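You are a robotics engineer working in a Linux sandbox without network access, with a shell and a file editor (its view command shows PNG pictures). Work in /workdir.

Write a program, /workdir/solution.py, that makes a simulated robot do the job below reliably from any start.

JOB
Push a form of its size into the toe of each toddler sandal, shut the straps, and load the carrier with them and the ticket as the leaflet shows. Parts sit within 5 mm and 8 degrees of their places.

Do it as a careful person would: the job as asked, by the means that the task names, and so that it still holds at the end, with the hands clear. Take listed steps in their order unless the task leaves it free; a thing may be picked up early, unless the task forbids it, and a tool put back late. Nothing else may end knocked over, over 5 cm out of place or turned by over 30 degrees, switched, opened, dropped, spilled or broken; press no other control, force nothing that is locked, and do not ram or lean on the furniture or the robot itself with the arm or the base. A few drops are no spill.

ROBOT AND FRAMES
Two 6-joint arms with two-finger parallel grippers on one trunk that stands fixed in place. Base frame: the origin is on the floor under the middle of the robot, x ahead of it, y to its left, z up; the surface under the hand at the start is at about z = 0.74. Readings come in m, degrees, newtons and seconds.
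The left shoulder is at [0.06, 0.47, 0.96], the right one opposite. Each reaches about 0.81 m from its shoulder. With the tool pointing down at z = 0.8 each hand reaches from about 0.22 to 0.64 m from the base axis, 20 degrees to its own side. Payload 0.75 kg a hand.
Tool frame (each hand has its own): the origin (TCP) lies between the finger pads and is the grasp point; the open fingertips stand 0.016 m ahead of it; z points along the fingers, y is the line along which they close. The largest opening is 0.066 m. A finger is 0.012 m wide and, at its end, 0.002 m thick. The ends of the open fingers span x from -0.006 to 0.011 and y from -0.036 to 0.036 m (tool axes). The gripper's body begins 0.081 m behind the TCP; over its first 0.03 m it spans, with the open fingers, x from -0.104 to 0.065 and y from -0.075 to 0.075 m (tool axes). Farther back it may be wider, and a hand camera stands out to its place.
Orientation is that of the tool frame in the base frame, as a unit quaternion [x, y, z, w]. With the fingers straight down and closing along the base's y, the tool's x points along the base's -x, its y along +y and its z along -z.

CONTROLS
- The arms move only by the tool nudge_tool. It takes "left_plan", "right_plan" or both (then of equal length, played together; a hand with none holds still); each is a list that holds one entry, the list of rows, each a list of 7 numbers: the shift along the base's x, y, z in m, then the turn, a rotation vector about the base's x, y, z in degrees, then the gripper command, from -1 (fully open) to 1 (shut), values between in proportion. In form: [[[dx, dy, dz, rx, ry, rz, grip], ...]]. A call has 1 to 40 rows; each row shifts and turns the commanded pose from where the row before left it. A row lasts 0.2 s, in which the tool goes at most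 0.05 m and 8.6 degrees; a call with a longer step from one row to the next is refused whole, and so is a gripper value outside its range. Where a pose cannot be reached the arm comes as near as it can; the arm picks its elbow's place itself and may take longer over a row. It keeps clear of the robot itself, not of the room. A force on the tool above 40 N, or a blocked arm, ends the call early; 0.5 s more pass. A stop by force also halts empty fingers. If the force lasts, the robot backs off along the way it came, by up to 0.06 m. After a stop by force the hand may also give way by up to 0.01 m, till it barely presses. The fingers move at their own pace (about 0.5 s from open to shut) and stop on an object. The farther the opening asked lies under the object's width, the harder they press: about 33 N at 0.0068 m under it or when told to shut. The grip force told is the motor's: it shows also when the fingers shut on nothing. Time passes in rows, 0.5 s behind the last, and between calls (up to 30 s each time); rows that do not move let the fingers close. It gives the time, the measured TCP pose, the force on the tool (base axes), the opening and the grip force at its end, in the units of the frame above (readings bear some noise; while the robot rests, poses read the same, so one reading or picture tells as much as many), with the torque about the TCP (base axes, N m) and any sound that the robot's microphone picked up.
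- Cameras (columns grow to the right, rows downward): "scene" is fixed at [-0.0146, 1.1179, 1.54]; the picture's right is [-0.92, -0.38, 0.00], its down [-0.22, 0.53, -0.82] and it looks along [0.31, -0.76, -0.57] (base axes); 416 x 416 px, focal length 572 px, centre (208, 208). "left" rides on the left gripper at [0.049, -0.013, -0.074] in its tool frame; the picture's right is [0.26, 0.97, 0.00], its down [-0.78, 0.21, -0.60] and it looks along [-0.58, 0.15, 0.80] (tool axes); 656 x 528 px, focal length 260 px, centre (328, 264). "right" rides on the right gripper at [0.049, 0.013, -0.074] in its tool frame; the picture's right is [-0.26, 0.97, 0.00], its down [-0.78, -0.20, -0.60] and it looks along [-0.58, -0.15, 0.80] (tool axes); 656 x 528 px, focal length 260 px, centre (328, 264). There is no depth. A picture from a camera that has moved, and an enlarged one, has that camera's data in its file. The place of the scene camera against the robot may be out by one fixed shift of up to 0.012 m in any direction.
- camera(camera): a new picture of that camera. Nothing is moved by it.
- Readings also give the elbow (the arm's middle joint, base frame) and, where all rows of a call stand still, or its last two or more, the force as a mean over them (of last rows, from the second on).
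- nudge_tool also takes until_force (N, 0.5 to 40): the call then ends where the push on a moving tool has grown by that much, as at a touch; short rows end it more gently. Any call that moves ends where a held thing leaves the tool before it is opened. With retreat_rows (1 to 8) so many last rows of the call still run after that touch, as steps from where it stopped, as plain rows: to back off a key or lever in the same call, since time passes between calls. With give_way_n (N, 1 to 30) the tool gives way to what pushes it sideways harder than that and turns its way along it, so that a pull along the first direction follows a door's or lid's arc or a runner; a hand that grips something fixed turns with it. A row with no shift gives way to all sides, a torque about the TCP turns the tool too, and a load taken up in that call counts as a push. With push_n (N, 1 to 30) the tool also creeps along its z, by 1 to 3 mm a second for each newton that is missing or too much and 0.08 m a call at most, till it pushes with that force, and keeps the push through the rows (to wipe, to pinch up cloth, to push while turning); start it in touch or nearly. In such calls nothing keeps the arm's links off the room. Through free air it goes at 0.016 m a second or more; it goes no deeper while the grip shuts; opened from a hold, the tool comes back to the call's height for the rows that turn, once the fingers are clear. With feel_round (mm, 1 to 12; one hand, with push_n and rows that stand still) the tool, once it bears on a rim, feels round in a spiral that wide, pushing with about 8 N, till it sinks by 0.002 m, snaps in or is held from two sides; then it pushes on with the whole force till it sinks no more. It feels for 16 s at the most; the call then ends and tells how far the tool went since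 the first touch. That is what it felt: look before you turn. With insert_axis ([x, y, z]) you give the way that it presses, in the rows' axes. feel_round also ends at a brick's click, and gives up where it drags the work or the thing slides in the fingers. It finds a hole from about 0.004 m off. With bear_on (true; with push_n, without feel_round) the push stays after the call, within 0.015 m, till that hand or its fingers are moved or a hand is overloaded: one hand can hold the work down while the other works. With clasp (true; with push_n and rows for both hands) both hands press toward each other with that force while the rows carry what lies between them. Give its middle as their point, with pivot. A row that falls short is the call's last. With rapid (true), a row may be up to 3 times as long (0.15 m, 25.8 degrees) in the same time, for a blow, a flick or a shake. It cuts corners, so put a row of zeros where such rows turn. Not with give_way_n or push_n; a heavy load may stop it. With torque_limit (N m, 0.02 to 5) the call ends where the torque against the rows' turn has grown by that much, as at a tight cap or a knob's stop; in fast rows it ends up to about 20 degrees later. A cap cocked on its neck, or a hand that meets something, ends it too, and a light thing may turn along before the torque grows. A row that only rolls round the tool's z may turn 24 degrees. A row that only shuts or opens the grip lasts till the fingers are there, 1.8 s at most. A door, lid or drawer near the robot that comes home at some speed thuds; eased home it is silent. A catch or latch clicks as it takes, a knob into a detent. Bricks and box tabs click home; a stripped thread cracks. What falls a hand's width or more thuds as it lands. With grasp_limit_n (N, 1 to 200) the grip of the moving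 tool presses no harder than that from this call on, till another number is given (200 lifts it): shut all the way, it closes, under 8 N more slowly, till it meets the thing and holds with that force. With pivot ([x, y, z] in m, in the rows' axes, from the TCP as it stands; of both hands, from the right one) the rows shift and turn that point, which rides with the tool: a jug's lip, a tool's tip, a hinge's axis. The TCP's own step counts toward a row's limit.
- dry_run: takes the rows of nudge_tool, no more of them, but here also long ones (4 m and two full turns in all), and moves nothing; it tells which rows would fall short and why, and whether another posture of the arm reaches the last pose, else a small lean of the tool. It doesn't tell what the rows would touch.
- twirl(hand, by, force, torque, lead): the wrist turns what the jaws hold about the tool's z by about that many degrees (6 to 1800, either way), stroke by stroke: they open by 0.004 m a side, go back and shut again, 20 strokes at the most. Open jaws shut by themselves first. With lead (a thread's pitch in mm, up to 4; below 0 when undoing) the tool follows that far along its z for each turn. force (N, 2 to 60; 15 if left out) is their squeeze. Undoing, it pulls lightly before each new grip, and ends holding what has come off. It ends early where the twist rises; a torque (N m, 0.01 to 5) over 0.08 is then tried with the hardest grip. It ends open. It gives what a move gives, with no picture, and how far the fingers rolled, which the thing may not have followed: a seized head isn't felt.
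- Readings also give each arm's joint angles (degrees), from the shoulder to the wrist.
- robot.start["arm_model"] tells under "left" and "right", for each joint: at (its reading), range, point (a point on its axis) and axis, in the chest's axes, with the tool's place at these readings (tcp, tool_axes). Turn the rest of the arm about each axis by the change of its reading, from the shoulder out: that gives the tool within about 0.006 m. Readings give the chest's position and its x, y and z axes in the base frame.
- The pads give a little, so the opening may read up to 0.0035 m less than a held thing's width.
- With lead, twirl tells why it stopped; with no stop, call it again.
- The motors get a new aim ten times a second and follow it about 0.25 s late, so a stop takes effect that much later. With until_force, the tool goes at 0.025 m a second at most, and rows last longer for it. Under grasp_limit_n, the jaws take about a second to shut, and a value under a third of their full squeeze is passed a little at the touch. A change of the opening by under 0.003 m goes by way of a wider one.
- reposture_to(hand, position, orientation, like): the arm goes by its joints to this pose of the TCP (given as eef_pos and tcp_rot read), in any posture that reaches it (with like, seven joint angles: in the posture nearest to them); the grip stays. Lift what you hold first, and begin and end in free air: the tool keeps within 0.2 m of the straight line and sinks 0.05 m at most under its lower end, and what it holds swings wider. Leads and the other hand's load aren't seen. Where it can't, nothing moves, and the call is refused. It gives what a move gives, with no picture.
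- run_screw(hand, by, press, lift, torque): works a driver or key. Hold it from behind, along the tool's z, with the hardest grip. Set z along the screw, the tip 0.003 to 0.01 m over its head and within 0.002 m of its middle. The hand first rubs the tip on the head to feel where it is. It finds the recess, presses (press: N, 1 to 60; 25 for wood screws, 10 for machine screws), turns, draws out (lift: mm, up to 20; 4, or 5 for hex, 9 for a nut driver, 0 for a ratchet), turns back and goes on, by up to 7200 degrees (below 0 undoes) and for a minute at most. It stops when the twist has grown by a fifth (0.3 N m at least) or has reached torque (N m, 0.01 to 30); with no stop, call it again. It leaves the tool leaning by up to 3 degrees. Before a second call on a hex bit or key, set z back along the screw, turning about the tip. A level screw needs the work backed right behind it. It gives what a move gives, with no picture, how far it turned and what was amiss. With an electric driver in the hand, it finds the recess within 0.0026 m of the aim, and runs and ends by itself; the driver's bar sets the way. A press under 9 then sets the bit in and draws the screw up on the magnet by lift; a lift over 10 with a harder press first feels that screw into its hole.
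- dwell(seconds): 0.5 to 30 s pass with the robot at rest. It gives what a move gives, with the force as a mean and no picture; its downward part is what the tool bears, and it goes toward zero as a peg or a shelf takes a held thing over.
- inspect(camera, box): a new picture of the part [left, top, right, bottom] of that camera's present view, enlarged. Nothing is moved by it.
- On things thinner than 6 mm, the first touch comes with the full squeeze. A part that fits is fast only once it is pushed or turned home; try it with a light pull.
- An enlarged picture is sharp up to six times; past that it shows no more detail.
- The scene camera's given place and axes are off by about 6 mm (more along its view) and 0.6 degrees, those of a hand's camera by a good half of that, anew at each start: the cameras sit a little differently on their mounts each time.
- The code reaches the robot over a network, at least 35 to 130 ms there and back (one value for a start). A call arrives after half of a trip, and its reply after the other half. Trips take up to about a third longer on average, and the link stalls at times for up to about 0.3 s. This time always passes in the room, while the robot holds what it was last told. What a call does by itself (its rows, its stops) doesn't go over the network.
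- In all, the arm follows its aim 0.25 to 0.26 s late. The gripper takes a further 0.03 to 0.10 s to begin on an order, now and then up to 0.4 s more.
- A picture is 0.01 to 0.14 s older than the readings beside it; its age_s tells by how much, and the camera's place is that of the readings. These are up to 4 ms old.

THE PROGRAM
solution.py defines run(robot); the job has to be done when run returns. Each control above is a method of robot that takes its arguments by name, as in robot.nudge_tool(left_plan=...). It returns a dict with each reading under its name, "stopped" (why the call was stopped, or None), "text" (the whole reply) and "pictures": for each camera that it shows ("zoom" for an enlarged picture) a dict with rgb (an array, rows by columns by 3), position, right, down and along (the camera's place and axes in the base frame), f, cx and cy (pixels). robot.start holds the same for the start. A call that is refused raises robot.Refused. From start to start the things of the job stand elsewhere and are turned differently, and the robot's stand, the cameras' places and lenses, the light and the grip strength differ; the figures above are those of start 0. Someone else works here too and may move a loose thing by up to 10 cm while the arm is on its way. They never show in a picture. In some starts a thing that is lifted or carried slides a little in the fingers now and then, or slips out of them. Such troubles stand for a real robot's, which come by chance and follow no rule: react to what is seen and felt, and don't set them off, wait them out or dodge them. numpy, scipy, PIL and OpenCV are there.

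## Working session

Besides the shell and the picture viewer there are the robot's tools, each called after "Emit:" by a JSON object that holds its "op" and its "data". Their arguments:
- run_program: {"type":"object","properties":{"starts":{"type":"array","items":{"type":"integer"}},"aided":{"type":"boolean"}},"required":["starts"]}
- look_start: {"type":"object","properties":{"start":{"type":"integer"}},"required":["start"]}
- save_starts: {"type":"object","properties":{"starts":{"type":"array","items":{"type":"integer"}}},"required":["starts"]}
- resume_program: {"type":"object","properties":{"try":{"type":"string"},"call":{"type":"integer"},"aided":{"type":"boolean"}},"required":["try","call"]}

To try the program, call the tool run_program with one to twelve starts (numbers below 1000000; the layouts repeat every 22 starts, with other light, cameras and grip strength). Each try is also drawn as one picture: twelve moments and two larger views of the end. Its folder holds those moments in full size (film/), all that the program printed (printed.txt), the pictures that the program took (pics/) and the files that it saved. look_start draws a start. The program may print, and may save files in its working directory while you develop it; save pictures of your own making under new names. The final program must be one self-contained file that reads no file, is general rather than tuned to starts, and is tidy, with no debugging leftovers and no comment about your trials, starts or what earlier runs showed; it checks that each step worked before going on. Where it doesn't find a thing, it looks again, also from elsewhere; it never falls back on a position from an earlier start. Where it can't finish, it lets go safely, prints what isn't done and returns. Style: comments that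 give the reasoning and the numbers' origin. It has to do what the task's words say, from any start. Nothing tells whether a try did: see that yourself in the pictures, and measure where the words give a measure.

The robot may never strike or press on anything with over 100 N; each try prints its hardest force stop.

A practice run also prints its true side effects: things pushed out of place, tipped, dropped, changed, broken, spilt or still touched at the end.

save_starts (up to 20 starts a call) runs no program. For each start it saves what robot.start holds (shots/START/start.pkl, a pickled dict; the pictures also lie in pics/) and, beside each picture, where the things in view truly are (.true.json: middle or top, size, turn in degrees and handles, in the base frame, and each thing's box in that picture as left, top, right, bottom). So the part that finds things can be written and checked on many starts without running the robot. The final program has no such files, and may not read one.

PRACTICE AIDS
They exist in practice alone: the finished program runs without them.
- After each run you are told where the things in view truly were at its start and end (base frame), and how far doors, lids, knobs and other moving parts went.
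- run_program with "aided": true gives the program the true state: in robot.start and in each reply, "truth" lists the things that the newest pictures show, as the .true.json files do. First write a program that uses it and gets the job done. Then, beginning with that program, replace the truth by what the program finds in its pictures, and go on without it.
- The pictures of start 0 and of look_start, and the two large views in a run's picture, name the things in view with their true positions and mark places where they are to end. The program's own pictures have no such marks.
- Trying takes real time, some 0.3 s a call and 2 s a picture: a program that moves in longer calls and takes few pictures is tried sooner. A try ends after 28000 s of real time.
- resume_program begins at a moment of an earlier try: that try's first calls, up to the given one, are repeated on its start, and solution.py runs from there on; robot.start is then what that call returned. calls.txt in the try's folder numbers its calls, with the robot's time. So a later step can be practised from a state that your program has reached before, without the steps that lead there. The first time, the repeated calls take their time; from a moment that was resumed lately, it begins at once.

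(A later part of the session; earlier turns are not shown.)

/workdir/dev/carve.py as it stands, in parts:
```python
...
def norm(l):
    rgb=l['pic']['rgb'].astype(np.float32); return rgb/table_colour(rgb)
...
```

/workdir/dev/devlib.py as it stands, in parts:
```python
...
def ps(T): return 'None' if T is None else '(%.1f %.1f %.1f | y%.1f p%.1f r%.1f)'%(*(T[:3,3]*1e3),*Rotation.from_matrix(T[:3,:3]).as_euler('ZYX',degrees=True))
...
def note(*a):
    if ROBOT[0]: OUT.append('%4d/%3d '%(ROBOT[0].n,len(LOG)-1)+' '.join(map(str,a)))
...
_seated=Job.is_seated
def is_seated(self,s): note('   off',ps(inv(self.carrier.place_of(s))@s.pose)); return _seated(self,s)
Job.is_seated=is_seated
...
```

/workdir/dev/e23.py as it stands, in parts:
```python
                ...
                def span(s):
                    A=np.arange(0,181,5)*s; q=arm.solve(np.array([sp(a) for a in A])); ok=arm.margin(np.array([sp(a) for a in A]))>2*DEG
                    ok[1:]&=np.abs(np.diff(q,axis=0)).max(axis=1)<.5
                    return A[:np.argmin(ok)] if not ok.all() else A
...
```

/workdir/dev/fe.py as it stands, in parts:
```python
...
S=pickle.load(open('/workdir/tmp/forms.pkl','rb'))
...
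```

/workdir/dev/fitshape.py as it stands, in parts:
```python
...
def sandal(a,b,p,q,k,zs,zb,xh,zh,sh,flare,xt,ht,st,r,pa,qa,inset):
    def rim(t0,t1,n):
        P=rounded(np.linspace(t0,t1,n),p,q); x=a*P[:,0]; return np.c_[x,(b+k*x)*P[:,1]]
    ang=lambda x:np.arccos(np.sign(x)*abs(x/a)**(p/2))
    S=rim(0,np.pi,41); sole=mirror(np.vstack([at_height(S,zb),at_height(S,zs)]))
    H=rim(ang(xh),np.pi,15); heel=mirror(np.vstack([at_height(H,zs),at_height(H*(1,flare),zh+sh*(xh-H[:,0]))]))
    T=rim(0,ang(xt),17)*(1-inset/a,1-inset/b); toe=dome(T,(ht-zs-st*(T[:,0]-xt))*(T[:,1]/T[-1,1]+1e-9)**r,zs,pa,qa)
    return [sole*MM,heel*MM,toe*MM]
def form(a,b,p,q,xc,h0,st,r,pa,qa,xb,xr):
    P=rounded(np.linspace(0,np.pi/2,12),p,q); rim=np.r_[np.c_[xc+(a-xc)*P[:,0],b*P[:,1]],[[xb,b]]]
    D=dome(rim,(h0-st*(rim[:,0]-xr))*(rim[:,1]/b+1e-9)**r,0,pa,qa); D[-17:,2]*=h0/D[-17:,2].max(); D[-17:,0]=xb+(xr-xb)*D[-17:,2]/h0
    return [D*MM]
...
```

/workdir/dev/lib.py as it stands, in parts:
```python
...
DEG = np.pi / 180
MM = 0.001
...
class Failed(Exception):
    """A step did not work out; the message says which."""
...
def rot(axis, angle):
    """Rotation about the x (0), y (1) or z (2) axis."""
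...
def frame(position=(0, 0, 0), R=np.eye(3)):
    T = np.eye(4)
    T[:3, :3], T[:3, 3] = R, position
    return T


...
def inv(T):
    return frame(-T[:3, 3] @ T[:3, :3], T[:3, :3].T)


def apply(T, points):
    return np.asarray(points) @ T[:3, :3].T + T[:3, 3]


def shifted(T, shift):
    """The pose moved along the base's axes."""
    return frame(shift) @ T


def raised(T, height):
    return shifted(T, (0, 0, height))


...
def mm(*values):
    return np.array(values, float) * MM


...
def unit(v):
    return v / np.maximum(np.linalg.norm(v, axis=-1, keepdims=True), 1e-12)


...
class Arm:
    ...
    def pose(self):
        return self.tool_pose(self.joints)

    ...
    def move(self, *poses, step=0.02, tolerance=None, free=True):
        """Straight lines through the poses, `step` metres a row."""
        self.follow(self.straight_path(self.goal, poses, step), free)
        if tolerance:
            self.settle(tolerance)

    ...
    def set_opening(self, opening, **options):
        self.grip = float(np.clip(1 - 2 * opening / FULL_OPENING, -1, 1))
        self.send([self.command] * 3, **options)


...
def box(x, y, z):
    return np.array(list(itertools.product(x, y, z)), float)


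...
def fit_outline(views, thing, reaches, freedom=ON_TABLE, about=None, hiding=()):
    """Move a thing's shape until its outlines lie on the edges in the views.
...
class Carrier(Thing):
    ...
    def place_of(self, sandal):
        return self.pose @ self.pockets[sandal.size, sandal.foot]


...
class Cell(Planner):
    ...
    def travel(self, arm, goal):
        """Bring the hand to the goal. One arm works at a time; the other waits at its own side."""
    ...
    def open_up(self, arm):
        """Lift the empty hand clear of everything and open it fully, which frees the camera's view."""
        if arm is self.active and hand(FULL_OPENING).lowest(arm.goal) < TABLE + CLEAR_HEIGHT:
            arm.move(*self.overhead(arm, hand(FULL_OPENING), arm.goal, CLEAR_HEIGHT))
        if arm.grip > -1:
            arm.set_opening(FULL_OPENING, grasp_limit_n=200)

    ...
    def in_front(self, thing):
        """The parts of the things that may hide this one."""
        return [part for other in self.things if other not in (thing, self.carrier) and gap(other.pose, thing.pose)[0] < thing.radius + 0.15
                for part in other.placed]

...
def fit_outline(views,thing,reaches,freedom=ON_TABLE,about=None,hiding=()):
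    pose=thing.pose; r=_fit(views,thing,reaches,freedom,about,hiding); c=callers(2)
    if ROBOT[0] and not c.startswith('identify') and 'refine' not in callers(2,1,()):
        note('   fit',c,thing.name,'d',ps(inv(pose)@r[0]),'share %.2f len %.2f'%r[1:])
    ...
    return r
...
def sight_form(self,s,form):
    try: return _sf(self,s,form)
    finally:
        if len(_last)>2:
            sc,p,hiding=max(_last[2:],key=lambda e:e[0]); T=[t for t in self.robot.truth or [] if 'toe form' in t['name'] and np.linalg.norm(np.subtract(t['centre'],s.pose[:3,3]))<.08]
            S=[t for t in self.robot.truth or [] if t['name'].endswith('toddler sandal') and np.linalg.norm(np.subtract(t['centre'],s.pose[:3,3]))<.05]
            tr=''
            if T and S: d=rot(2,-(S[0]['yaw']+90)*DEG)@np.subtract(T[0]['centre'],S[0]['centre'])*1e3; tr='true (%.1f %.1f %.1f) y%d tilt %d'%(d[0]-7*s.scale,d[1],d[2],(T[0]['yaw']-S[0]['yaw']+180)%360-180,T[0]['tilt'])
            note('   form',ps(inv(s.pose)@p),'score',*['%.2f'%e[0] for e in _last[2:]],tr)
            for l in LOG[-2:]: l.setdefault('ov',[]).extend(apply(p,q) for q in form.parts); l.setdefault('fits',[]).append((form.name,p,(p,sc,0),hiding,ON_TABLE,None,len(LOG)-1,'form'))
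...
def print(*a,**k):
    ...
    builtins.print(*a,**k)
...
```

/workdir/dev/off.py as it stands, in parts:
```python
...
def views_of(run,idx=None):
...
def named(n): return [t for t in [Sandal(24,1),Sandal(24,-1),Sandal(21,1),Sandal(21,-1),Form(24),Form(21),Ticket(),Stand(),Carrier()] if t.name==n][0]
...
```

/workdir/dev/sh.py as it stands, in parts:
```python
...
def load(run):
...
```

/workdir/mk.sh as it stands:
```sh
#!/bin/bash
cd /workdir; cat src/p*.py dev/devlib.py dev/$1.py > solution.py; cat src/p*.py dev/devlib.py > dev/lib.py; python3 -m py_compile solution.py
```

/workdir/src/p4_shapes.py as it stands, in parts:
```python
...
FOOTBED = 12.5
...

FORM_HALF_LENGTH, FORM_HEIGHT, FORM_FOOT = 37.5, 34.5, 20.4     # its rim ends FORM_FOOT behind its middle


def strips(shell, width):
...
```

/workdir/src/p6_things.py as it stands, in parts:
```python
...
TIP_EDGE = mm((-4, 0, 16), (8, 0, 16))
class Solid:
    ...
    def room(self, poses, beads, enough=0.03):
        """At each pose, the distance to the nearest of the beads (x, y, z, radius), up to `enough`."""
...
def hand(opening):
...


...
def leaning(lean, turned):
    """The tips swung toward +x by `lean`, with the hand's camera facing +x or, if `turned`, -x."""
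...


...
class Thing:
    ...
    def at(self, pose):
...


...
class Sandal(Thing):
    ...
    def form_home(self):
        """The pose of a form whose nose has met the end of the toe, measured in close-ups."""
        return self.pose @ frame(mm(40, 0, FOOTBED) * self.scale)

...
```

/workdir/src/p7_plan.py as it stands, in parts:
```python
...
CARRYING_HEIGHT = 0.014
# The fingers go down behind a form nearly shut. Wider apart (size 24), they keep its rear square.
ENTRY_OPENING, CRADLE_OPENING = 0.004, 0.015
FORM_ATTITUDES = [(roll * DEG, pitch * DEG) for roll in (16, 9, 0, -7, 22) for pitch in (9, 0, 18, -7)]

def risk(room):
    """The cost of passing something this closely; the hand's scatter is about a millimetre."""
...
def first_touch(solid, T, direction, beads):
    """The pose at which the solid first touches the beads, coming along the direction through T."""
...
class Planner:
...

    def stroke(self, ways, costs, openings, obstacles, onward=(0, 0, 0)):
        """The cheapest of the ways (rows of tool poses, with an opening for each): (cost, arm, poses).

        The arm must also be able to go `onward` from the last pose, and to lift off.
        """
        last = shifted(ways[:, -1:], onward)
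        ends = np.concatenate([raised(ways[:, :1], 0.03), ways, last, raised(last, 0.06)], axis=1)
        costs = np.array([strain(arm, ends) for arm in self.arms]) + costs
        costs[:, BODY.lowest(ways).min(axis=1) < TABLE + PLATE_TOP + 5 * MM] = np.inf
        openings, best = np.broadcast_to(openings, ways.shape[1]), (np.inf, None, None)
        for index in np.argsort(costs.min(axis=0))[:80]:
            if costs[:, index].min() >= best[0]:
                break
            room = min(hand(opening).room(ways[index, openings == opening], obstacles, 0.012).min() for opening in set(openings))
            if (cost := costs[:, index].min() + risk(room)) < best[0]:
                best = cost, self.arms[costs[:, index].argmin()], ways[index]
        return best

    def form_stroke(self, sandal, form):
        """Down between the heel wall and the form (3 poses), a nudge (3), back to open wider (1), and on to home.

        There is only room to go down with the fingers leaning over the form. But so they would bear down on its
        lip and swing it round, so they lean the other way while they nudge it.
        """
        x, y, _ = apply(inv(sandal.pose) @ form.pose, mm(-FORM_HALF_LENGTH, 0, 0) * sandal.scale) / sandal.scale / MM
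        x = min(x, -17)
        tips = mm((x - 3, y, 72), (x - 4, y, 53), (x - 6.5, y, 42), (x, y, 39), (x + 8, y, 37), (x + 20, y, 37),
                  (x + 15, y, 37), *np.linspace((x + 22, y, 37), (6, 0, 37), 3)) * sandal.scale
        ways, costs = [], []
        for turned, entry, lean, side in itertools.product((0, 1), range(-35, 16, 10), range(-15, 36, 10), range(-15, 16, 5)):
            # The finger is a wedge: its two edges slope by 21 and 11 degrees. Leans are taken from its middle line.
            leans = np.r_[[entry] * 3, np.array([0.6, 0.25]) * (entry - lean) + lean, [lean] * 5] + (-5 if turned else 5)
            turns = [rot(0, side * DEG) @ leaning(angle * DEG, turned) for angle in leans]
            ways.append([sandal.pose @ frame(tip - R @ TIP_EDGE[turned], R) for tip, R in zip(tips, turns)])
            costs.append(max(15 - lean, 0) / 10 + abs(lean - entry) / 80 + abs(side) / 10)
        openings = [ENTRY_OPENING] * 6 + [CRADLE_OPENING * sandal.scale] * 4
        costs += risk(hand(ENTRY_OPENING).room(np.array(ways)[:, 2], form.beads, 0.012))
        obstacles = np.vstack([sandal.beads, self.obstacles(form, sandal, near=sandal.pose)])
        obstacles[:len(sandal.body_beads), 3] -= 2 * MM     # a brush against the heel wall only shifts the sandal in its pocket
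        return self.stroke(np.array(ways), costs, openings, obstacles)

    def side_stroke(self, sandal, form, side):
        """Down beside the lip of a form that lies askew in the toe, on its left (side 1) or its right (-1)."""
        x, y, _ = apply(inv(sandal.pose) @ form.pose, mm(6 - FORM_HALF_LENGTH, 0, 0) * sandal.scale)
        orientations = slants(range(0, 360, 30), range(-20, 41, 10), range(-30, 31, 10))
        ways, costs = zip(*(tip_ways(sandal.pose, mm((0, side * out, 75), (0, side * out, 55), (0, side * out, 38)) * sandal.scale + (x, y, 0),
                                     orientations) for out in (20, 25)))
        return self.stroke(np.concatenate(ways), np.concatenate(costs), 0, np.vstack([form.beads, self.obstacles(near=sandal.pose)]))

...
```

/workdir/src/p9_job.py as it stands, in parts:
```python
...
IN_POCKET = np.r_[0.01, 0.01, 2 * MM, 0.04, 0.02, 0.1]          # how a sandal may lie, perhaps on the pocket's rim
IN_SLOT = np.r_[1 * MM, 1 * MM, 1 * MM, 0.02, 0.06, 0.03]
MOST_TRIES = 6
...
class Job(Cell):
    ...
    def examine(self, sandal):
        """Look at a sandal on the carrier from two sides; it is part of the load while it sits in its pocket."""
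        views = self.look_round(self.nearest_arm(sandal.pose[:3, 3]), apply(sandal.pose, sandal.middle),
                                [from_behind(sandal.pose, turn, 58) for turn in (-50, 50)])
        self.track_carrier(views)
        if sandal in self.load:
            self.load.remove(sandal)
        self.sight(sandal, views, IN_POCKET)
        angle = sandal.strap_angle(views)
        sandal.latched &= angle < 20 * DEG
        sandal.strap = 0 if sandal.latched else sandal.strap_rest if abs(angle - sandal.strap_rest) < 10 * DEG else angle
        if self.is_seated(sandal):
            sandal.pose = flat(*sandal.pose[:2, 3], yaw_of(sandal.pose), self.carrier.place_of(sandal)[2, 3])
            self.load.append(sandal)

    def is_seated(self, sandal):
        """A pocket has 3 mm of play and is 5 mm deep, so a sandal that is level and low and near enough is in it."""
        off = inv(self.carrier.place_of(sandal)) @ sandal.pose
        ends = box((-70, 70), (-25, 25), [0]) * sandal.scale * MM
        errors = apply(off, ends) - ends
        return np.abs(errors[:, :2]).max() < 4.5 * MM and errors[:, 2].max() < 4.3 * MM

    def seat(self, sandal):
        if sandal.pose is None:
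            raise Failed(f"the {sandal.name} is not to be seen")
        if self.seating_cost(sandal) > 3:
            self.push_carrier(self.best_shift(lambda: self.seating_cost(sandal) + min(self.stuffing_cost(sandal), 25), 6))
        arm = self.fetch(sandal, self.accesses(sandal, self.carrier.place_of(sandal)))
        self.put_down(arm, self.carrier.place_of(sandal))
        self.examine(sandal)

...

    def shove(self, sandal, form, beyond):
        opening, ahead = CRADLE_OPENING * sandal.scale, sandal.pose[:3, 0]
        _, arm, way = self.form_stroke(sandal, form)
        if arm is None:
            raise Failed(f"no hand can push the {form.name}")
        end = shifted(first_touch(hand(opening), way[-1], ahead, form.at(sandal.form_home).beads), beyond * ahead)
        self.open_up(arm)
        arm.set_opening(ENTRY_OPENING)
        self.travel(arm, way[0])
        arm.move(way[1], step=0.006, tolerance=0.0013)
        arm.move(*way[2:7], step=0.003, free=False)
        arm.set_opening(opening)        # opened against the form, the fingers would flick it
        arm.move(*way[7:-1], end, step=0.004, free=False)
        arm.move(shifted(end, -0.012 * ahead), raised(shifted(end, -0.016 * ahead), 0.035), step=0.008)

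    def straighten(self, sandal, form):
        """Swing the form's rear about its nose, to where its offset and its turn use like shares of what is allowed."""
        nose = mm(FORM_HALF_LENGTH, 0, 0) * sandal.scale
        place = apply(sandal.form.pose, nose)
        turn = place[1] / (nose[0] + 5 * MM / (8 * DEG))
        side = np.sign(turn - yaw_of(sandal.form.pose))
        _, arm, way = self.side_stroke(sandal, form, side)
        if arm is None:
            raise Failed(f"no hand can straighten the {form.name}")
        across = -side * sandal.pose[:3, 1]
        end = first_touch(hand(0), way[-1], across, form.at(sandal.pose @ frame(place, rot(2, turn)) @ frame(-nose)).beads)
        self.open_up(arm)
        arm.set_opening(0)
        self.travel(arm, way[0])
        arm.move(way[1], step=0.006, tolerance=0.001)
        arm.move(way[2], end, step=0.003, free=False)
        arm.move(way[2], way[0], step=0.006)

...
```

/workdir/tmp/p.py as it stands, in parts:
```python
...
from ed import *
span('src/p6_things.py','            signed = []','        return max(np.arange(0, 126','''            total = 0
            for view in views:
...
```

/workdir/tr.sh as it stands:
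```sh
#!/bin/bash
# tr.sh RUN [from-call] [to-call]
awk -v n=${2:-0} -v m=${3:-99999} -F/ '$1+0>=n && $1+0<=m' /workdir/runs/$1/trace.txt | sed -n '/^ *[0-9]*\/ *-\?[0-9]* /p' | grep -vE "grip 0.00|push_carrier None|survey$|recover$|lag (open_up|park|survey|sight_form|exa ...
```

View /workdir/tmp/m.png

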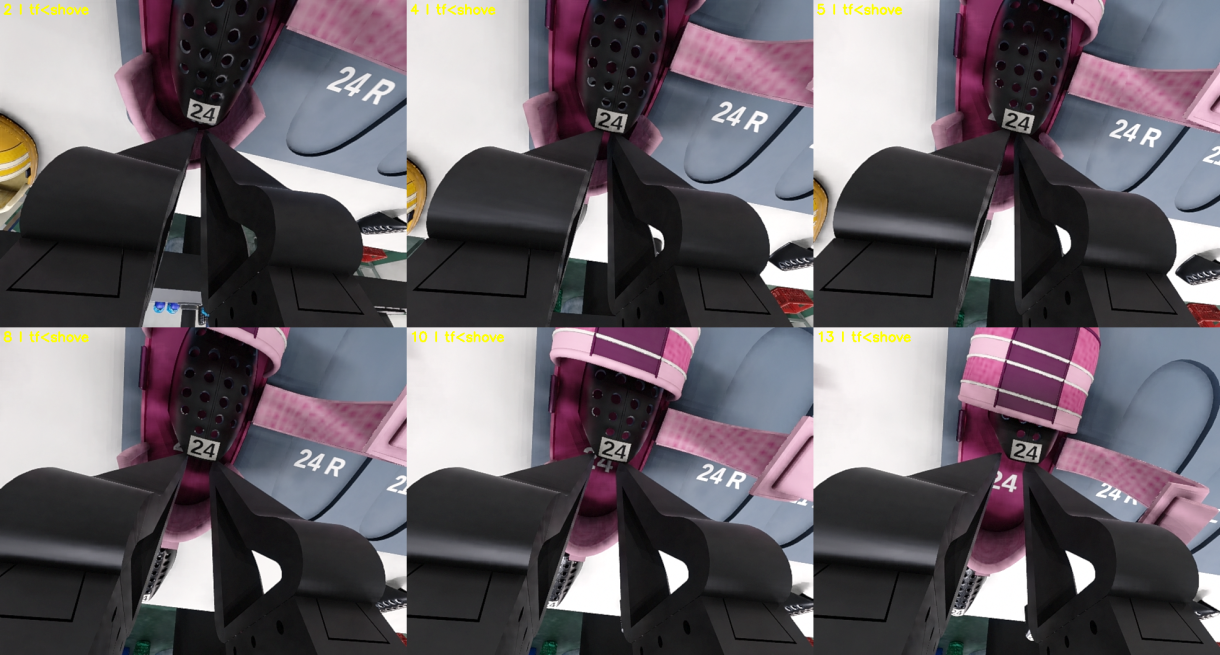

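```bash
cd /workdir && python3 - <<'E'
import sys; sys.path.insert(0,'dev'); from ed import *
span('src/p7_plan.py',"# The fingers go down behind a form nearly shut.","FORM_ATTITUDES","PUSHING_OPENING = 0.004     # the two fingers together are then as wide as the flat part of a form's lip\n")
span('src/p7_plan.py',"    def form_stroke(self","    def side_stroke",'''    def form_stroke(self, sandal, form):
        """Down between the heel wall and the form (3 poses), then on to home along the line from its lip to the toe's tip.

        There is only room to go down with the fingers leaning over the form. But so they would bear down on its
        lip and swing it round, so they lean the other way as they start to push.
        """
        x, y, _ = apply(inv(sandal.pose) @ form.pose, mm(-FORM_HALF_LENGTH, 0, 0) * sandal.scale) / sandal.scale / MM
        tip = FORM_HOME + FORM_HALF_LENGTH
        line = sandal.pose @ frame(mm(tip, 0, 0) * sandal.scale, rot(2, np.arctan2(-y, tip - x))) @ frame(mm(-tip, 0, 0) * sandal.scale)
        x = min(x, -17)
        tips = mm((x - 3, 0, 72), (x - 4, 0, 53), (x - 6.5, 0, 42), (x, 0, 39), (x + 8, 0, 37),
                  *np.linspace((x + 16, 0, 37), (6, 0, 37), 4)) * sandal.scale
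        ways, costs = [], []
        for turned, entry, lean, side in itertools.product((0, 1), range(-35, 16, 10), range(-15, 36, 10), range(-15, 16, 5)):
            # The finger is a wedge: its two edges slope by 21 and 11 degrees. Leans are taken from its middle line.
            leans = np.r_[[entry] * 3, np.array([0.6, 0.25]) * (entry - lean) + lean, [lean] * 4] + (-5 if turned else 5)
            turns = [rot(0, side * DEG) @ leaning(angle * DEG, turned) for angle in leans]
            ways.append([line @ frame(tip - R @ TIP_EDGE[turned], R) for tip, R in zip(tips, turns)])
            costs.append(max(15 - lean, 0) / 10 + abs(lean - entry) / 80 + abs(side) / 10)
        costs += risk(hand(PUSHING_OPENING).room(np.array(ways)[:, 2], form.beads, 0.012))
        obstacles = np.vstack([sandal.beads, self.obstacles(form, sandal, near=sandal.pose)])
        obstacles[:len(sandal.body_beads), 3] -= 2 * MM     # a brush against the heel wall only shifts the sandal in its pocket
        return self.stroke(np.array(ways), costs, PUSHING_OPENING, obstacles)

''')
sub('src/p7_plan.py','''    def stroke(self, ways, costs, openings, obstacles, onward=(0, 0, 0)):
        """The cheapest of the ways (rows of tool poses, with an opening for each): (cost, arm, poses).''','''    def stroke(self, ways, costs, opening, obstacles, onward=(0, 0, 0)):
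        """The cheapest of the ways (rows of tool poses): (cost, arm, poses).''')
sub('src/p7_plan.py',"        openings, best = np.broadcast_to(openings, ways.shape[1]), (np.inf, None, None)\n","        best = np.inf, None, None\n")
sub('src/p7_plan.py',"min(hand(opening).room(ways[index, openings == opening], obstacles, 0.012).min() for opening in set(openings))","hand(opening).room(ways[index], obstacles, 0.012).min()")
sub('src/p4_shapes.py',"# its rim ends FORM_FOOT behind its middle\n","# its rim ends FORM_FOOT behind its middle\nFORM_HOME = 40      # where its middle is in the sandal once its nose has met the end of the toe\n")
sub('src/p6_things.py','''        """The pose of a form whose nose has met the end of the toe, measured in close-ups."""
        return self.pose @ frame(mm(40, 0, FOOTBED) * self.scale)''','''        return self.pose @ frame(mm(FORM_HOME, 0, FOOTBED) * self.scale)''')
span('src/p9_job.py',"    def shove(self","    def straighten",'''    def shove(self, sandal, form, beyond):
        _, arm, way = self.form_stroke(sandal, form)
        if arm is None:
            raise Failed(f"no hand can push the {form.name}")
        ahead = unit(way[-1][:3, 3] - way[-2][:3, 3])
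        end = shifted(first_touch(hand(PUSHING_OPENING), way[-1], ahead, form.at(sandal.form_home).beads), beyond * ahead)
        self.open_up(arm)
        arm.set_opening(PUSHING_OPENING)
        self.travel(arm, way[0])
        arm.move(way[1], step=0.006, tolerance=0.0013)
        arm.move(*way[2:6], end, step=0.003, free=False)
        arm.move(shifted(end, -0.012 * ahead), raised(shifted(end, -0.016 * ahead), 0.035), step=0.008)

''')
E
grep -n "ENTRY_OPENING\|CRADLE" src/*.py dev/devlib.py; ./tr.sh 050_start7 395 620 | cut -c1-130 | grep -vE "carry|fit track" | head -120
```

```text
 396/ 67 ## put a form into the sandal 21 L
 396/ 67 insert_form sandal 21 L
 396/ 67 pick right form 21 (-2.5 0 19.9 y0 p30.0 r180.0)
 401/ 68 sight pick form 21 d (3.9 2.1 -0.4 y5.2 p1.7 r-0.3) score 1.18 1.19
 403/ 69 sight pick form 21 d (0.6 0.4 -0.1 y-0.4 p-0.1 r0.0) score 1.21 1.21
 407/ 69 grip 0.042
 408/ 69 grip 0.042
 408/ 69 put_down right (414.0 -64.5 747.6 y-5.8 p-24.4 r0.0)
 413/ 69 lag put_down<fetch [-1.5 -1.2 4. ] [ 0.1 -0.1 0.5] op 0.0418
 415/ 69 pick left form 21 (-1.5 0 13.3 y180.0 p20.0 r180.0)
 420/ 70 sight pick form 21 d (-11.6 0.8 5.3 y-2.2 p0 r-1.0) score 1.07 1.09
 422/ 71 sight pick form 21 d (0.6 0.2 -0.3 y0.6.3) score 1.01 1.01
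 426/ 71 grip 0.0459
 427/ 71 grip 0.0459
 429/ 71 grip 0.0459
 430/ 72 fit sight_held<insert_form form 21 d (-0.2 -1.6 -3.3 y5.6 p4.3 r-2.7) share 0.28 len 0.21
 435/ 72 lag insert_form<attempt [-0.4 0.6 -3. ] [0.2 0.2 0.1] op 0.0459
 435/ 72 grip 0.0459
 437/ 72 ## push the form home in the sandal 21 L
 437/ 72 push_form sandal 21 L
 443/ 74 sight sight_form sandal 21 L d (-1.5 2.0 0 y0.8.0) score 1.18 1.18
 443/ 74 form (-5.3 -1.7 11.2 y-4.2 p0.0 r0) score 1.05 1.04 -0.12 true (-5.1 -1.9 0) y-5 tilt 0
 443/ 74 shove sandal 21 L form 21 0.0040
 445/ 74 lag shove<push_form [-1.5 2.8 -3.5] [ 0.2 0.1 -0. ] op 0.0042
 448/ 74 lag shove<push_form [ 0.8 -1.2 0.7] [ 0.1 0.2 -0.3] op 0.0042
 450/ 74 lag shove<push_form [-0.8 -0.7 0.2] [ 0.1 0.2 -0.5] op 0.013
 457/ 76 sight sight_form sandal 21 L d (1.2 -0.6 0 y0.5.0) score 1.25 1.25
 457/ 76 form (37.1 -2.3 11.2 y4.1 p0.0 r0) score 0.25 0.25 0.93 true (36.1 -2.3 0) y4 tilt 0
 457/ 76 ## shut the strap of the sandal 21 L
 457/ 76 shut_strap sandal 21 L
 465/ 76 SOUND heard: click
 465/ 76 lag shut_strap<attempt [0.3 0.2 0.9] [ 0.1 -0. -0.1] op 0
 472/ 78 sight examine sandal 21 L d (-1.1 -2.3 4.2 y0.2 p0.4 r0.4) score 1.26 1.26
 472/ 78 strap 0 [0]
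 472/ 78 off (-0.6 -1.1 4.2 y1.8 p0.4 r0.4)
 472/ 78 is_seated sandal 21 L -> False
 472/ 78 ## seat the sandal 21 L
 472/ 78 seat sandal 21 L
 472/ 78 pick left sandal 21 L (-40.3 27.8 40.3 y-165.0 p10.0 r-180.0)
 477/ 79 sight pick sandal 21 L d (-1.0 0.1 0 y0.0) score 1.36 1.36
 482/ 79 put_down left (519.7 9.7 747.0 y-5.9)
 484/ 80 fit sight_held<put_down sandal 21 L d (1.0 0.6 -1.3 y0.0 p-1.5 r-0.2) share 0.74 len 0.82
 486/ 80 lag move<put_down [-0.6 -0.6 2.9] [-0. 0. 0.1] op 0.0029
 489/ 80 lag put_down<seat [-0. -0.3 3.4] [-0.4 -0.1 0. ] op 0.0029
 497/ 82 sight examine sandal 21 L d (0.9 -0.8 2.2 y0.3 p-0.3 r-0.2) score 1.27 1.27
 497/ 82 strap 0 [0]
 497/ 82 off (1.4 -0.3 2.2 y0.4 p-0.3 r-0.2)
 497/ 82 ## seat the sandal 21 R
 497/ 82 seat sandal 21 R
 497/ 82 pick left sandal 21 R (-40.3 27.8 40.3 y-165.0 p10.0 r-180.0)
 500/ 83 sight pick sandal 21 R d (-0.6 1.9 0 y0.4) score 1.15 1.15
 505/ 83 put_down left (340.4 0.7 740.0 y60.0)
 509/ 84 fit sight_held<put_down sandal 21 R d (0.7 -1.2 1.0 y0.8 p-1.2 r-0.3) share 0.47 len 0.79
 515/ 84 lag put_down<fetch [ 0.6 -0.2 3.9] [-0.1 -0.2 0.4] op 0.003
 517/ 84 pick right sandal 21 R (-40.3 -27.8 40.3 y165.0 p10.0 r180.0)
 522/ 85 sight pick sandal 21 R d (1.3 -1.6 0 y0) score 1.24 1.24
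 528/ 85 put_down right (508.8 -90.8 747.0 y-5.9)
 531/ 86 fit sight_held<put_down sandal 21 R d (1.4 -1.3 1.8 y-1.7 p-0.6 r0.0) share 0.77 len 0.73
 539/ 86 lag put_down<seat [0.6 1.5 4. ] [ 0.4 -0.3 -0.2] op 0.0031
 548/ 88 sight examine sandal 21 R d (0.9 2.4 4.5 y0.5 p0.3 r-0.4) score 1.38 1.38
 548/ 88 strap 78 [89.9]
 548/ 88 off (0.3 2.1 4.5 y0.7 p0.3 r-0.4)
 548/ 88 is_seated sandal 21 R -> False
 548/ 88 ## seat the sandal 21 R
 548/ 88 seat sandal 21 R
 548/ 88 pick right sandal 21 R (-40.3 -27.8 40.3 y165.0 p10.0 r180.0)
 550/ 89 sight pick sandal 21 R d (-0.7 -0.6 0 y-0.3) score 1.31 1.31
 555/ 89 put_down right (509.4 -90.6 747.0 y-6.1)
 557/ 90 fit sight_held<put_down sandal 21 R d (0.9 -1.4 -0.9 y-1.0 p-1.1 r-0.3) share 0.76 len 0.73
 559/ 90 lag put_down<seat [0.8 0.5 5.8] [ 0.4 -0.2 -0.3] op 0.0026
 568/ 92 sight examine sandal 21 R d (0.7 1.7 4.0 y0.3 p0.2 r-0.3) score 1.37 1.37
 568/ 92 strap 80 [90.5]
 568/ 92 off (0.9 1.6 4.0 y0.2 p0.2 r-0.3)
 568/ 92 is_seated sandal 21 R -> False
 568/ 92 ## seat the sandal 21 R
 568/ 92 seat sandal 21 R
 568/ 92 pick right sandal 21 R (-40.3 -27.8 40.3 y165.0 p10.0 r180.0)
 570/ 93 sight pick sandal 21 R d (-0.3 -0.6 0 y-0.1) score 1.33 1.33
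 577/ 93 put_down right (509.2 -90.5 747.0 y-6.0)
 579/ 94 fit sight_held<put_down sandal 21 R d (1.0 -1.0 -0.1 y-1.3 p-1.2 r0.1) share 0.76 len 0.72
 582/ 94 lag put_down<seat [0.9 0.7 5. ] [ 0.2 -0.4 -0.2] op 0.0029
 591/ 96 sight examine sandal 21 R d (1.3 1.9 4.1 y0.5 p0.2 r-0.2) score 1.39 1.39
 591/ 96 strap 80 [90.6]
 591/ 96 off (0.9 1.8 4.1 y0.4 p0.2 r-0.2)
 591/ 96 is_seated sandal 21 R -> False
 591/ 96 ## seat the sandal 21 R
 591/ 96 seat sandal 21 R
 591/ 96 pick right sandal 21 R (-40.3 -27.8 40.3 y165.0 p10.0 r180.0)
 593/ 97 sight pick sandal 21 R d (-0.5 -0.5 0 y-0.1) score 1.31 1.31
 598/ 97 put_down right (509.6 -90.4 747.0 y-5.9)
 600/ 98 fit sight_held<put_down sandal 21 R d (0.8 -2.1 -0.7 y-0.6 p-1.1 r-0.3) share 0.74 len 0.72
 602/ 98 lag put_down<seat [1. 1. 5.2] [ 0.2 -0.3 -0.4] op 0.0029
 611/100 sight examine sandal 21 R d (0.4 1.8 4.1 y0.3 p0.2 r-0.3) score 1.37 1.37
 611/100 strap 80 [90.7]
 611/100 off (0.2 1.8 4.1 y0.3 p0.2 r-0.3)
 611/100 is_seated sandal 21 R -> False
```

```bash
cd /workdir && ./mk.sh e12 && cat dev/off.py dev/ck.py && cat src/p5_fit.py
```

```text
from sh import *
from pl1 import world,mkarm,layout
def views_of(run,idx=None):
    D=pickle.load(open(f'/workdir/runs/{run}/log.pkl','rb')); st=int(run.split('start')[1]); A={n:mkarm(n,st) for n in('left','right')}; V={}
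    for i,l in enumerate(D['log']):
        if idx is not None and i not in idx: continue
        l['pic']['rgb']=cv2.imdecode(l['pic']['rgb'],1)
        a=A[l['arm']]; a.mount=l['mount']; a.shoulder=l['shoulder']; a.errors=l['errors']; a.whites=[l['white']]; a.reply={l['arm']+'_opening':l['opening']}
        v=View(a,l['pic'],False); v.log=l; V[i]=v
    return D,V
def thing_of(name,parts0):
    for t in [Sandal(24,1),Sandal(24,-1),Sandal(21,1),Sandal(21,-1),Form(24),Form(21),Ticket(),Stand(),Carrier()]:
        if t.parts[0].shape==parts0.shape and np.allclose(t.parts[0],parts0,atol=1e-5): return t
def named(n): return [t for t in [Sandal(24,1),Sandal(24,-1),Sandal(21,1),Sandal(21,-1),Form(24),Form(21),Ticket(),Stand(),Carrier()] if t.name==n][0]
def fit_thing(v,k=-1):
    F=v.log['fits']; name,p0,r=F[k][:3]
    if not name.startswith('is_'): return named(name).at(p0)
    start=sum({'is_pink':5,'is_yellow':5,'is_plate':2}.get(f[0],1) for f in F[:k])
    return thing_of(name,apply(inv(r[0]),v.log['ov'][start])).at(p0)
def edges_img(v,th,pose,reach=3,hiding=(),size=520,crop=True):
    R=[]; pixel=np.linalg.norm(v.pose[:3,3]-pose[:3,3])/v.focal
    for parts,colours in th.outlines:
        pts,px,nm=outline(v,[apply(pose,p) for p in parts],max(2*MM/pixel,2)); seen=lookup(v.fingers|covered(v,hiding,grow=int(v.focal/100)),px)==0; px,nm=px[seen],nm[seen]
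        if len(px): R.append((px,nm,*find_edges(v,px,nm,max(reach*MM/pixel,1.5),*colours)))
    allp=np.vstack([r[0] for r in R]) if R else np.array([[0,0],v.size]); lo,hi=allp.min(0)-15,allp.max(0)+15; k=size/(hi-lo).max(); M=np.array([[k,0,-k*lo[0]+k/2-.5],[0,k,-k*lo[1]+k/2-.5]])
    im=cv2.warpAffine((255*(v.log['pic']['rgb'][...,::-1]/255)**.8).astype(np.uint8),M,(size,size),flags=cv2.INTER_CUBIC)
    for r in R:
      for p,n,o,f in zip(*r):
        q=((p-lo)*k).astype(int).tolist(); cv2.circle(im,q,2 if f else 1,(0,200,0) if f and abs(o)*pixel<2.5*np.hypot(.4*MM,.4*pixel) else (0,0,255) if f else (255,128,0),-1)
        if f: cv2.line(im,q,((p+o*n-lo)*k).astype(int).tolist(),(0,255,255),1)
    return im
def true_of(v,word): return [t for t in v.log['truth'] or [] if word in t['name']]
if __name__=='__main__':
    run=lastrun() if sys.argv[1]=='-' else sys.argv[1]; idx=[int(a.split(':')[0]) for a in sys.argv[2:]]; D,V=views_of(run,idx); S=[]
    for a,i in zip(sys.argv[2:],idx):
        v=V[i]; k=int(a.split(':')[1]) if ':' in a else -1; f=v.log['fits'][k]; th=fit_thing(v,k); r=f[2]
        if os.environ.get('REFIT'): r=fit_outline([v],th,(9,6,4,2),*((th.play,v.tool) if v.log['tag'].startswith('sight_held') else (ON_TABLE,None)),f[3])
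        S.append(edges_img(v,th,r[0],hiding=f[3])); print(i,th.name,ps(f[1]),ps(r[0]),'%.2f %.2f'%r[1:])
    mont(S,'/workdir/tmp/m.png',3,1)
from off import *
import lib
class Dummy: pass
def ck(run,n):
    r=Dummy(); return restore(r,run,n)[0]


# ---------------------------------------------------------------- fitting outlines

def hull_of(view, points):
    return cv2.convexHull(view.project(points).astype(np.float32))[:, 0]


def covered(view, parts, grow=0):
    """Mask of the pixels that convex parts (given in the table's frame) cover."""
    mask = np.zeros(view.size[::-1], np.uint8)
    for part in parts:
        hull = np.round(hull_of(view, part).clip(-2e4, 2e4) - 0.5).astype(np.int32)
        cv2.fillConvexPoly(mask, hull, 1)
        if grow:
            cv2.polylines(mask, [hull], True, 1, 2 * grow)
    return mask


def lookup(mask, pixels, beyond=1):
    """The mask's values at the pixels, and `beyond` outside the picture."""
    at = np.floor(pixels).astype(int)
    inside = np.all((at >= 0) & (at < mask.shape[::-1]), axis=1)
    values = np.full(len(at), beyond, mask.dtype)
    values[inside] = mask[at[inside, 1], at[inside, 0]]
    return values


def finger_mask(view):
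    pieces = [apply(view.tool, finger[k:k + 8]) for finger in finger_parts(view.opening) for k in range(0, 20, 4)]
    return covered(view, pieces, grow=int(view.focal / 80))


def outline(view, parts, spacing):
    """Points on the silhouette of a union of convex parts, their pixels and the outward normals."""
    points, normals = [], []
    for part in parts:
        pixels = view.project(part).astype(np.float32)
        corners = cv2.convexHull(pixels, returnPoints=False)[:, 0]
        following = np.roll(corners, -1)
        sides = pixels[following] - pixels[corners]
        ends = np.r_[0, np.cumsum(np.linalg.norm(sides, axis=1).clip(max=1000))]     # sides may run far out of the picture
        at = np.arange(spacing / 2, ends[-1], spacing)
        k = np.searchsorted(ends, at) - 1
        share = ((at - ends[k]) / (ends[k + 1] - ends[k]))[:, None]
        points.append((1 - share) * part[corners[k]] + share * part[following[k]])
        normals.append(unit(sides[k])[:, ::-1] * (1, -1))
    points, normals = np.vstack(points), np.vstack(normals)
    pixels = view.project(points)
    free = lookup(covered(view, parts), pixels + 3 * normals) == 0
    return points[free], pixels[free], normals[free]


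ON_TABLE = np.array([0.03, 0.03, 1e-5, 1e-5, 1e-5, 0.5])


def fit_outline(views, thing, reaches, freedom=ON_TABLE, about=None, hiding=()):
    """Move a thing's shape until its outlines lie on the edges in the views.

    reaches: how far (mm) to search in each round.
    freedom: how far the thing may be off along and round the axes of the frame `about` (by default its own, set level).
    hiding: convex parts of other things that may cover it.
    Returns the pose, the share of the visible outline that fits, and that outline's length.
    """
    pose, about = thing.pose, levelled(thing.pose) if about is None else about
    masks = [view.fingers | covered(view, hiding, grow=int(view.focal / 100)) for view in views]
    x = np.zeros(6)
    for reach in reaches:
        motion = about @ small_motion(x) @ inv(about)
        rows, visible = [], 0
        for (view, mask), (parts, colours) in itertools.product(zip(views, masks), thing.outlines):
            placed = [apply(motion @ pose, part) for part in parts]
            pixel = np.linalg.norm(view.pose[:3, 3] - (motion @ pose)[:3, 3]) / view.focal
            points, pixels, normals = outline(view, placed, max(2 * MM / pixel, 2))
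            seen = lookup(mask, pixels) == 0
            if not seen.any():
                continue
            visible += seen.sum()
            points, pixels, normals = points[seen], pixels[seen], normals[seen]
            offsets, found = find_edges(view, pixels, normals, max(reach * MM / pixel, 1.5), *colours)
            # An edge and the camera span a plane, in which the shape's point should lie.
            edges = (pixels + offsets[:, None] * normals - view.centre)[found] / view.focal
            planes = unit(np.c_[normals[found], -np.sum(edges * normals[found], axis=1)]) @ view.pose[:3, :3].T
            noise = np.hypot(0.4 * MM, 0.4 * pixel)       # the shapes' error, and the edges'
            rows.append(np.c_[apply(inv(motion @ about), points[found]), planes @ about[:3, :3],
                              planes @ (view.pose[:3, 3] - about[:3, 3]), np.full(len(planes), noise)])
        rows = np.vstack(rows + [np.zeros((0, 8))])
        if len(rows) < 8:
            return pose, 0.0, 0.0
        points, planes, levels, noise = rows[:, :3], rows[:, 3:6], rows[:, 6], rows[:, 7]
        for _ in range(5):
            turned = points @ exp_rot(x[3:]).T
            misfit = np.sum((turned + x[:3]) * planes, axis=1) - levels
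            # Neighbouring points err alike, so that about ten of them count as one.
            weights = 0.1 / (noise ** 2 + (0.15 * reach * MM) ** 2) / (1 + (misfit / (noise + 0.15 * reach * MM)) ** 2)
            slopes = np.c_[planes, np.cross(turned, planes)]
            x = x - np.linalg.solve(slopes.T * weights @ slopes + np.diag(freedom ** -2.0),
                                    slopes.T @ (weights * misfit) + x / freedom ** 2)
    share = np.sum(np.abs(misfit) < 2.5 * noise) / visible
    return about @ small_motion(x) @ inv(about) @ pose, share, visible * 2 * MM


def pinkness(colours):
    return (colours[..., 0] - colours[..., 1]) / (brightness(colours) + 0.1)


def is_pink(colours):
    return (pinkness(colours) > 0.08) & (colours[..., 2] > colours[..., 1])


def is_yellow(colours):
    return (blueness(colours) < -0.08) & (colours[..., 1] - colours[..., 2] > 0.6 * (colours[..., 0] - colours[..., 1]))


def is_orange(colours):
    return (pinkness(colours) > 0.16) & (colours[..., 2] - colours[..., 1] < 0.1 * (colours[..., 0] - colours[..., 1])) & ~is_yellow(colours)


def is_pale(colours):
    return colours.min(axis=-1) > 0.5


def is_deep(colours):
    return colours.min(axis=-1) < 0.5


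def is_black(colours, most=0.36):
    return (brightness(colours) < most) & (np.ptp(colours, axis=-1) < 0.075)


def is_glossy_black(colours):
    return is_black(colours, 0.6)


def is_not_black(colours):
    return ~is_black(colours, 0.4)


def is_grey(colours):
    return (brightness(colours) > 0.25) & (np.abs(blueness(colours)) < 0.12) & (np.abs(pinkness(colours)) < 0.08)


def is_not_orange(colours):
    return ~is_orange(colours)


def is_ground(colours):
    """Table or plate, also in shadow."""
    return (brightness(colours) > 0.1) & (pinkness(colours) < 0.06) & (blueness(colours) > -0.06)


SANDAL_COLOUR = {24: is_pink, 21: is_yellow}
```

```bash
cd /workdir/dev && export OMP_NUM_THREADS=1 && cat > zs.py <<'E'
from off import *
for run in sys.argv[1:]:
    D=pickle.load(open(f'/workdir/runs/{run}/log.pkl','rb')); L=D['log']
    idx=[i for i,l in enumerate(L) if l['tag'].startswith('examine<')]
    D,V=views_of(run,idx); out=[]
    for i in idx[::2]:
        if i+1 not in V: continue
        vs=[V[i],V[i+1]]; F=vs[0].log.get('fits',[])
        C=[f for f in F if f[0]=='carrier']; S=[f for f in F if f[0].startswith('sandal')]
        if not C or not S: continue
        c=Carrier().at(C[-1][2][0]); s=named(S[-1][0]).at(S[-1][2][0])
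        T=[t for t in vs[1].log['truth'] or [] if t['name'].endswith('toddler sandal') and np.linalg.norm(np.subtract(t['centre'],s.pose[:3,3])[:2])<.03]
        tz=T[0]['centre'][2]*1e3-(778 if s.size==24 else 775) if T else np.nan
        def m(c):
            off=inv(c.place_of(s))@s.pose; ends=box((-70,70),(-25,25),[0])*s.scale*MM; e=(apply(off,ends)-ends)*1e3
            return [np.abs(e[:,:2]).max(),e[:,2].mean(),e[:,2].max()]
        r=m(c)
        for fr in np.r_[.01,.01,4*MM,1e-5,1e-5,.05],np.r_[.01,.01,4*MM,.01,.01,.05]:
            p,sh,ln=fit_outline(vs,c,(6,4,2),fr,hiding=C[-1][3]); r+=m(c.at(p))
        print(run,i,s.name[7:].replace(' ',''),vs[0].arm.name[0],'%.0f'%tz,*['%.1f'%x for x in r],'%.2f %.2f %.2f'%(C[-1][2][1],sh,ln),flush=True)
E
R=$(cd ../runs; ls -d 049_* 050_* 048_* 047_*); set -- $R; n=$(( $# / 2 )); (python3 zs.py ${@:1:$n} > ../tmp/a.txt 2>&1 & python3 zs.py ${@:$((n+1))} > ../tmp/b.txt 2>&1; wait); cat ../tmp/a.txt ../tmp/b.txt > ../tmp/zs.txt; grep -c . ../tmp/zs.txt; grep -v "^0" ../tmp/zs.txt | head; python3 - <<'E'
import numpy as np
R=[l.split() for l in open('/workdir/tmp/zs.txt') if l[0]=='0']
X=np.array([[float(x) for x in r[4:]] for r in R]); np.set_printoptions(precision=2,suppress=True,linewidth=150)
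ok=np.abs(X[:,0])<=0
print(ok.sum(),len(X)); print('mean',X[ok].mean(0)); print('sd',X[ok].std(0)); print('max',X[ok].max(0)); print('min',X[ok].min(0))
for sz in '24','21':
    k=ok&np.array([r[2][:2]==sz for r in R]); print(sz,X[k].mean(0),X[k].std(0))
for r,x in zip(R,X):
    if not abs(x[0])<=0 or x[3]>4 or x[6]>3.5 or x[9]>3.5: print(*r)
E
```

```text
131
127 131
mean [0.   1.79 1.88 2.42 1.79 1.78 2.31 1.84 1.85 2.34 0.81 0.81 1.46]
sd [0.   0.61 0.84 0.7  0.6  0.75 0.64 0.61 0.63 0.51 0.1  0.1  0.19]
max [0.   3.8  4.5  5.   3.7  3.9  4.2  3.5  3.2  4.   0.93 0.93 1.98]
min [ 0.    0.6  -1.    0.5   0.6  -1.2   0.3   0.7  -0.9   0.4   0.46  0.46  0.96]
24 [0.   1.81 1.66 2.27 1.84 1.57 2.17 1.85 1.67 2.23 0.8  0.8  1.48] [0.   0.59 0.73 0.58 0.59 0.68 0.55 0.6  0.64 0.52 0.1  0.1  0.19]
21 [0.   1.75 2.19 2.63 1.73 2.06 2.51 1.83 2.1  2.51 0.82 0.83 1.43] [0.   0.63 0.87 0.79 0.6  0.75 0.7  0.62 0.52 0.43 0.09 0.08 0.18]
049_start1 41 24R l 0 2.7 2.9 4.2 2.8 2.6 3.9 3.0 3.0 4.0 0.88 0.89 1.66
049_start1 57 21L l 5 32.6 6.8 7.6 32.4 6.6 7.4 32.2 6.6 7.5 0.84 0.83 1.36
049_start10 110 21R l 1 3.2 3.8 6.1 3.2 3.8 6.0 3.3 3.5 5.8 0.86 0.86 1.37
049_start12 79 21R r 0 2.4 3.7 4.0 2.4 3.7 4.1 2.1 3.2 3.4 0.75 0.72 1.29
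049_start15 58 21L r 2 8.8 5.4 8.3 8.8 5.2 8.2 8.9 5.2 8.1 0.91 0.90 1.60
050_start20 54 21L l 2 9.6 4.0 6.6 9.3 3.4 6.0 9.4 3.5 4.9 0.66 0.70 1.55
050_start5 105 21R r 0 1.6 3.4 3.6 1.6 3.4 3.6 1.8 2.5 3.1 0.72 0.71 1.54
050_start7 77 21L r 0 3.2 4.2 4.8 3.5 3.2 3.9 3.4 3.2 3.6 0.79 0.77 1.42
050_start7 87 21R r 0 2.9 4.5 5.0 2.4 3.6 4.1 2.4 2.9 3.3 0.79 0.78 1.26
050_start7 91 21R r 0 1.8 4.0 4.3 1.7 3.9 4.2 1.6 2.9 3.4 0.81 0.81 1.36
050_start7 95 21R r 0 2.2 4.1 4.4 2.1 3.4 3.7 2.0 2.8 3.2 0.85 0.83 1.35
050_start7 99 21R r 0 2.1 4.1 4.5 1.9 3.4 3.8 1.8 2.9 3.1 0.77 0.78 1.33
```

```bash
cd /workdir && python3 - <<'E'
import sys; sys.path.insert(0,'dev'); from ed import *
sub('src/p9_job.py','''        if self.is_seated(sandal):
''','''        if self.is_seated(sandal, views):
''')
span('src/p9_job.py',"    def is_seated(self","    def seat(self",'''    def is_seated(self, sandal, views):
        """A pocket has 3 mm of play and is 5 mm deep, so a sandal that is level and low and near enough is in it.

        Two views may misjudge a height by 2 mm, but then they misjudge the plate's as well.
        """
        plate = fit_outline(views, self.carrier, (6, 4, 2), AS_SEEN, hiding=self.in_front(self.carrier))[0]
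        off = inv(self.carrier.at(plate).place_of(sandal)) @ sandal.pose
        ends = box((-70, 70), (-25, 25), [0]) * sandal.scale * MM
        errors = apply(off, ends) - ends
        return np.abs(errors[:, :2]).max() < 4.5 * MM and errors[:, 2].max() < 4.6 * MM     # the soles' edges stand 2 mm high

''')
sub('src/p9_job.py',"IN_SLOT = ","AS_SEEN = np.r_[0.01, 0.01, 4 * MM, 0.01, 0.01, 0.05]           # how far two views may misplace the plate\nIN_SLOT = ")
sub('dev/devlib.py',"def is_seated(self,s): note('   off',ps(inv(self.carrier.place_of(s))@s.pose)); return _seated(self,s)","def is_seated(self,s,v): note('   off',ps(inv(self.carrier.place_of(s))@s.pose)); return _seated(self,s,v)")
E
./tr.sh 050_start20 318 400 | cut -c1-140 | grep -vE "carry"; echo ...;  ./tr.sh 050_start20 478 492| cut -c1-140; ./tr.sh 050_start20 520 600 | cut -c1-140 | grep -vE "carry|fit track"
```

```text
 324/ 56 put_down left (473.4 178.1 747.0 y-179.9)
 326/ 57 fit sight_held<put_down sandal 21 L d (1.0 2.1 1.4 y2.2 p-1.6 r0.1) share 0.63 len 0.78
 330/ 57 lag move<put_down [-2.1 1.2 -2.7] [ 0.2 0.4 -0.1] op 0.0029
 332/ 57 lag move<put_down [-0.2 0.2 -3. ] [-0. 0. -0.] op 0.0029
 333/ 57 lag move<put_down [ 1.2 -1.6 4.9] [-0.2 -0.1 -0.1] op 0.0029
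 335/ 57 lag put_down<seat [-0.7 0.5 2.6] [ 0.3 0.3 -0.1] op 0.0029
 343/ 59 FAIL Trying to seat the sandal 21 L: the carrier is not where it was.
 363/ 66 fit track_carrier<check_carrier carrier d (0.1 -0.3 0 y0.1) share 0.97 len 0.46
 363/ 66 fit track_carrier<check_carrier carrier d (0 0 0 y0) share 0.97 len 0.45
 363/ 66 ## seat the sandal 21 L
 363/ 66 seat sandal 21 L
 363/ 66 pick left sandal 21 L (-40.3 27.8 40.3 y-165.0 p10.0 r-180.0)
 365/ 67 sight pick sandal 21 L d (-2.3 -1.5 0 y-1.8) score 1.26 1.26
 370/ 67 put_down left (472.5 177.7 747.0 y-179.7)
 372/ 68 fit sight_held<put_down sandal 21 L d (-0.4 1.4 -2.8 y1.0 p-0.6 r0.9) share 0.68 len 0.82
 374/ 68 lag put_down<seat [ 0.1 -0.7 3.6] [-0.1 -0.1 -0. ] op 0.0031
 382/ 70 FAIL Trying to seat the sandal 21 L: the carrier is not where it was.
...
 480/ 88 lag shut_strap<attempt [-0.9 -0.1 1.1] [ 0.1 -0.1 -0.2] op 0.0001
 481/ 88 lag shut_strap<attempt [ 0.7 -0.8 1.6] [-0.1 -0.4 -0.1] op 0.0001
 482/ 88 SOUND heard: click
 482/ 88 lag shut_strap<attempt [-0. -0.3 0.5] [ 0. -0.1 -0. ] op 0.0001
 489/ 90 FAIL Trying to shut the strap of the sandal 21 L: the carrier is not where it was.
 520/ 99 lag put_down<seat [ 0.6 -0.8 2.8] [-0.2 -0.4 -0.3] op 0.0032
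 528/101 sight examine sandal 21 R d (0.5 0.6 1.9 y0.6 p-0.2 r-0.8) score 1.30 1.30
 528/101 strap 96 [95.2]
 528/101 off (1.1 1.0 1.9 y0.8 p-0.2 r-0.8)
 528/101 ## put a form into the sandal 21 R
 528/101 insert_form sandal 21 R
 528/101 pick right form 21 (-2.5 0 19.9 y0 p30.0 r180.0)
 533/102 sight pick form 21 d (7.2 1.7 0 y11.1 p0.0 r0) score 1.10 1.11
 535/103 sight pick form 21 d (-0.1 0.5 0 y-1.5) score 0.93 0.93
 539/103 grip 0.0435
 540/103 grip 0.0435
 540/103 put_down right (334.9 -49.8 747.6 y0.0 p-24.4 r0)
 546/103 lag put_down<fetch [0.9 0.1 2.1] [0.1 0.1 0.1] op 0.0435
 548/103 pick left form 21 (-3.8 0 11.5 y0 p-5.0 r180.0)
 553/104 sight pick form 21 d (0.1 -2.2 0 y0.6.3) score 1.35 1.35
 557/104 FAIL Trying to put a form into the sandal 21 R: something is in the way of the left hand.
 578/110 lag check_carrier<survey [-2.5 1.7 13.3] [ 0.2 0.2 -0.2] op 0.066
 579/111 find [('ticket', False)] doubt [[ 675. -209. 785.]]
 586/113 ## put a form into the sandal 21 R
 586/113 insert_form sandal 21 R
 586/113 pick left form 21 (-3.8 0 11.5 y0 p-5.0 r180.0)
 591/114 sight pick form 21 d (-0.4 -0.2 0.2 y-0.2 p0 r-0.1) score 1.39 1.38
 595/114 FAIL Trying to put a form into the sandal 21 R: something is in the way of the left hand.
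```

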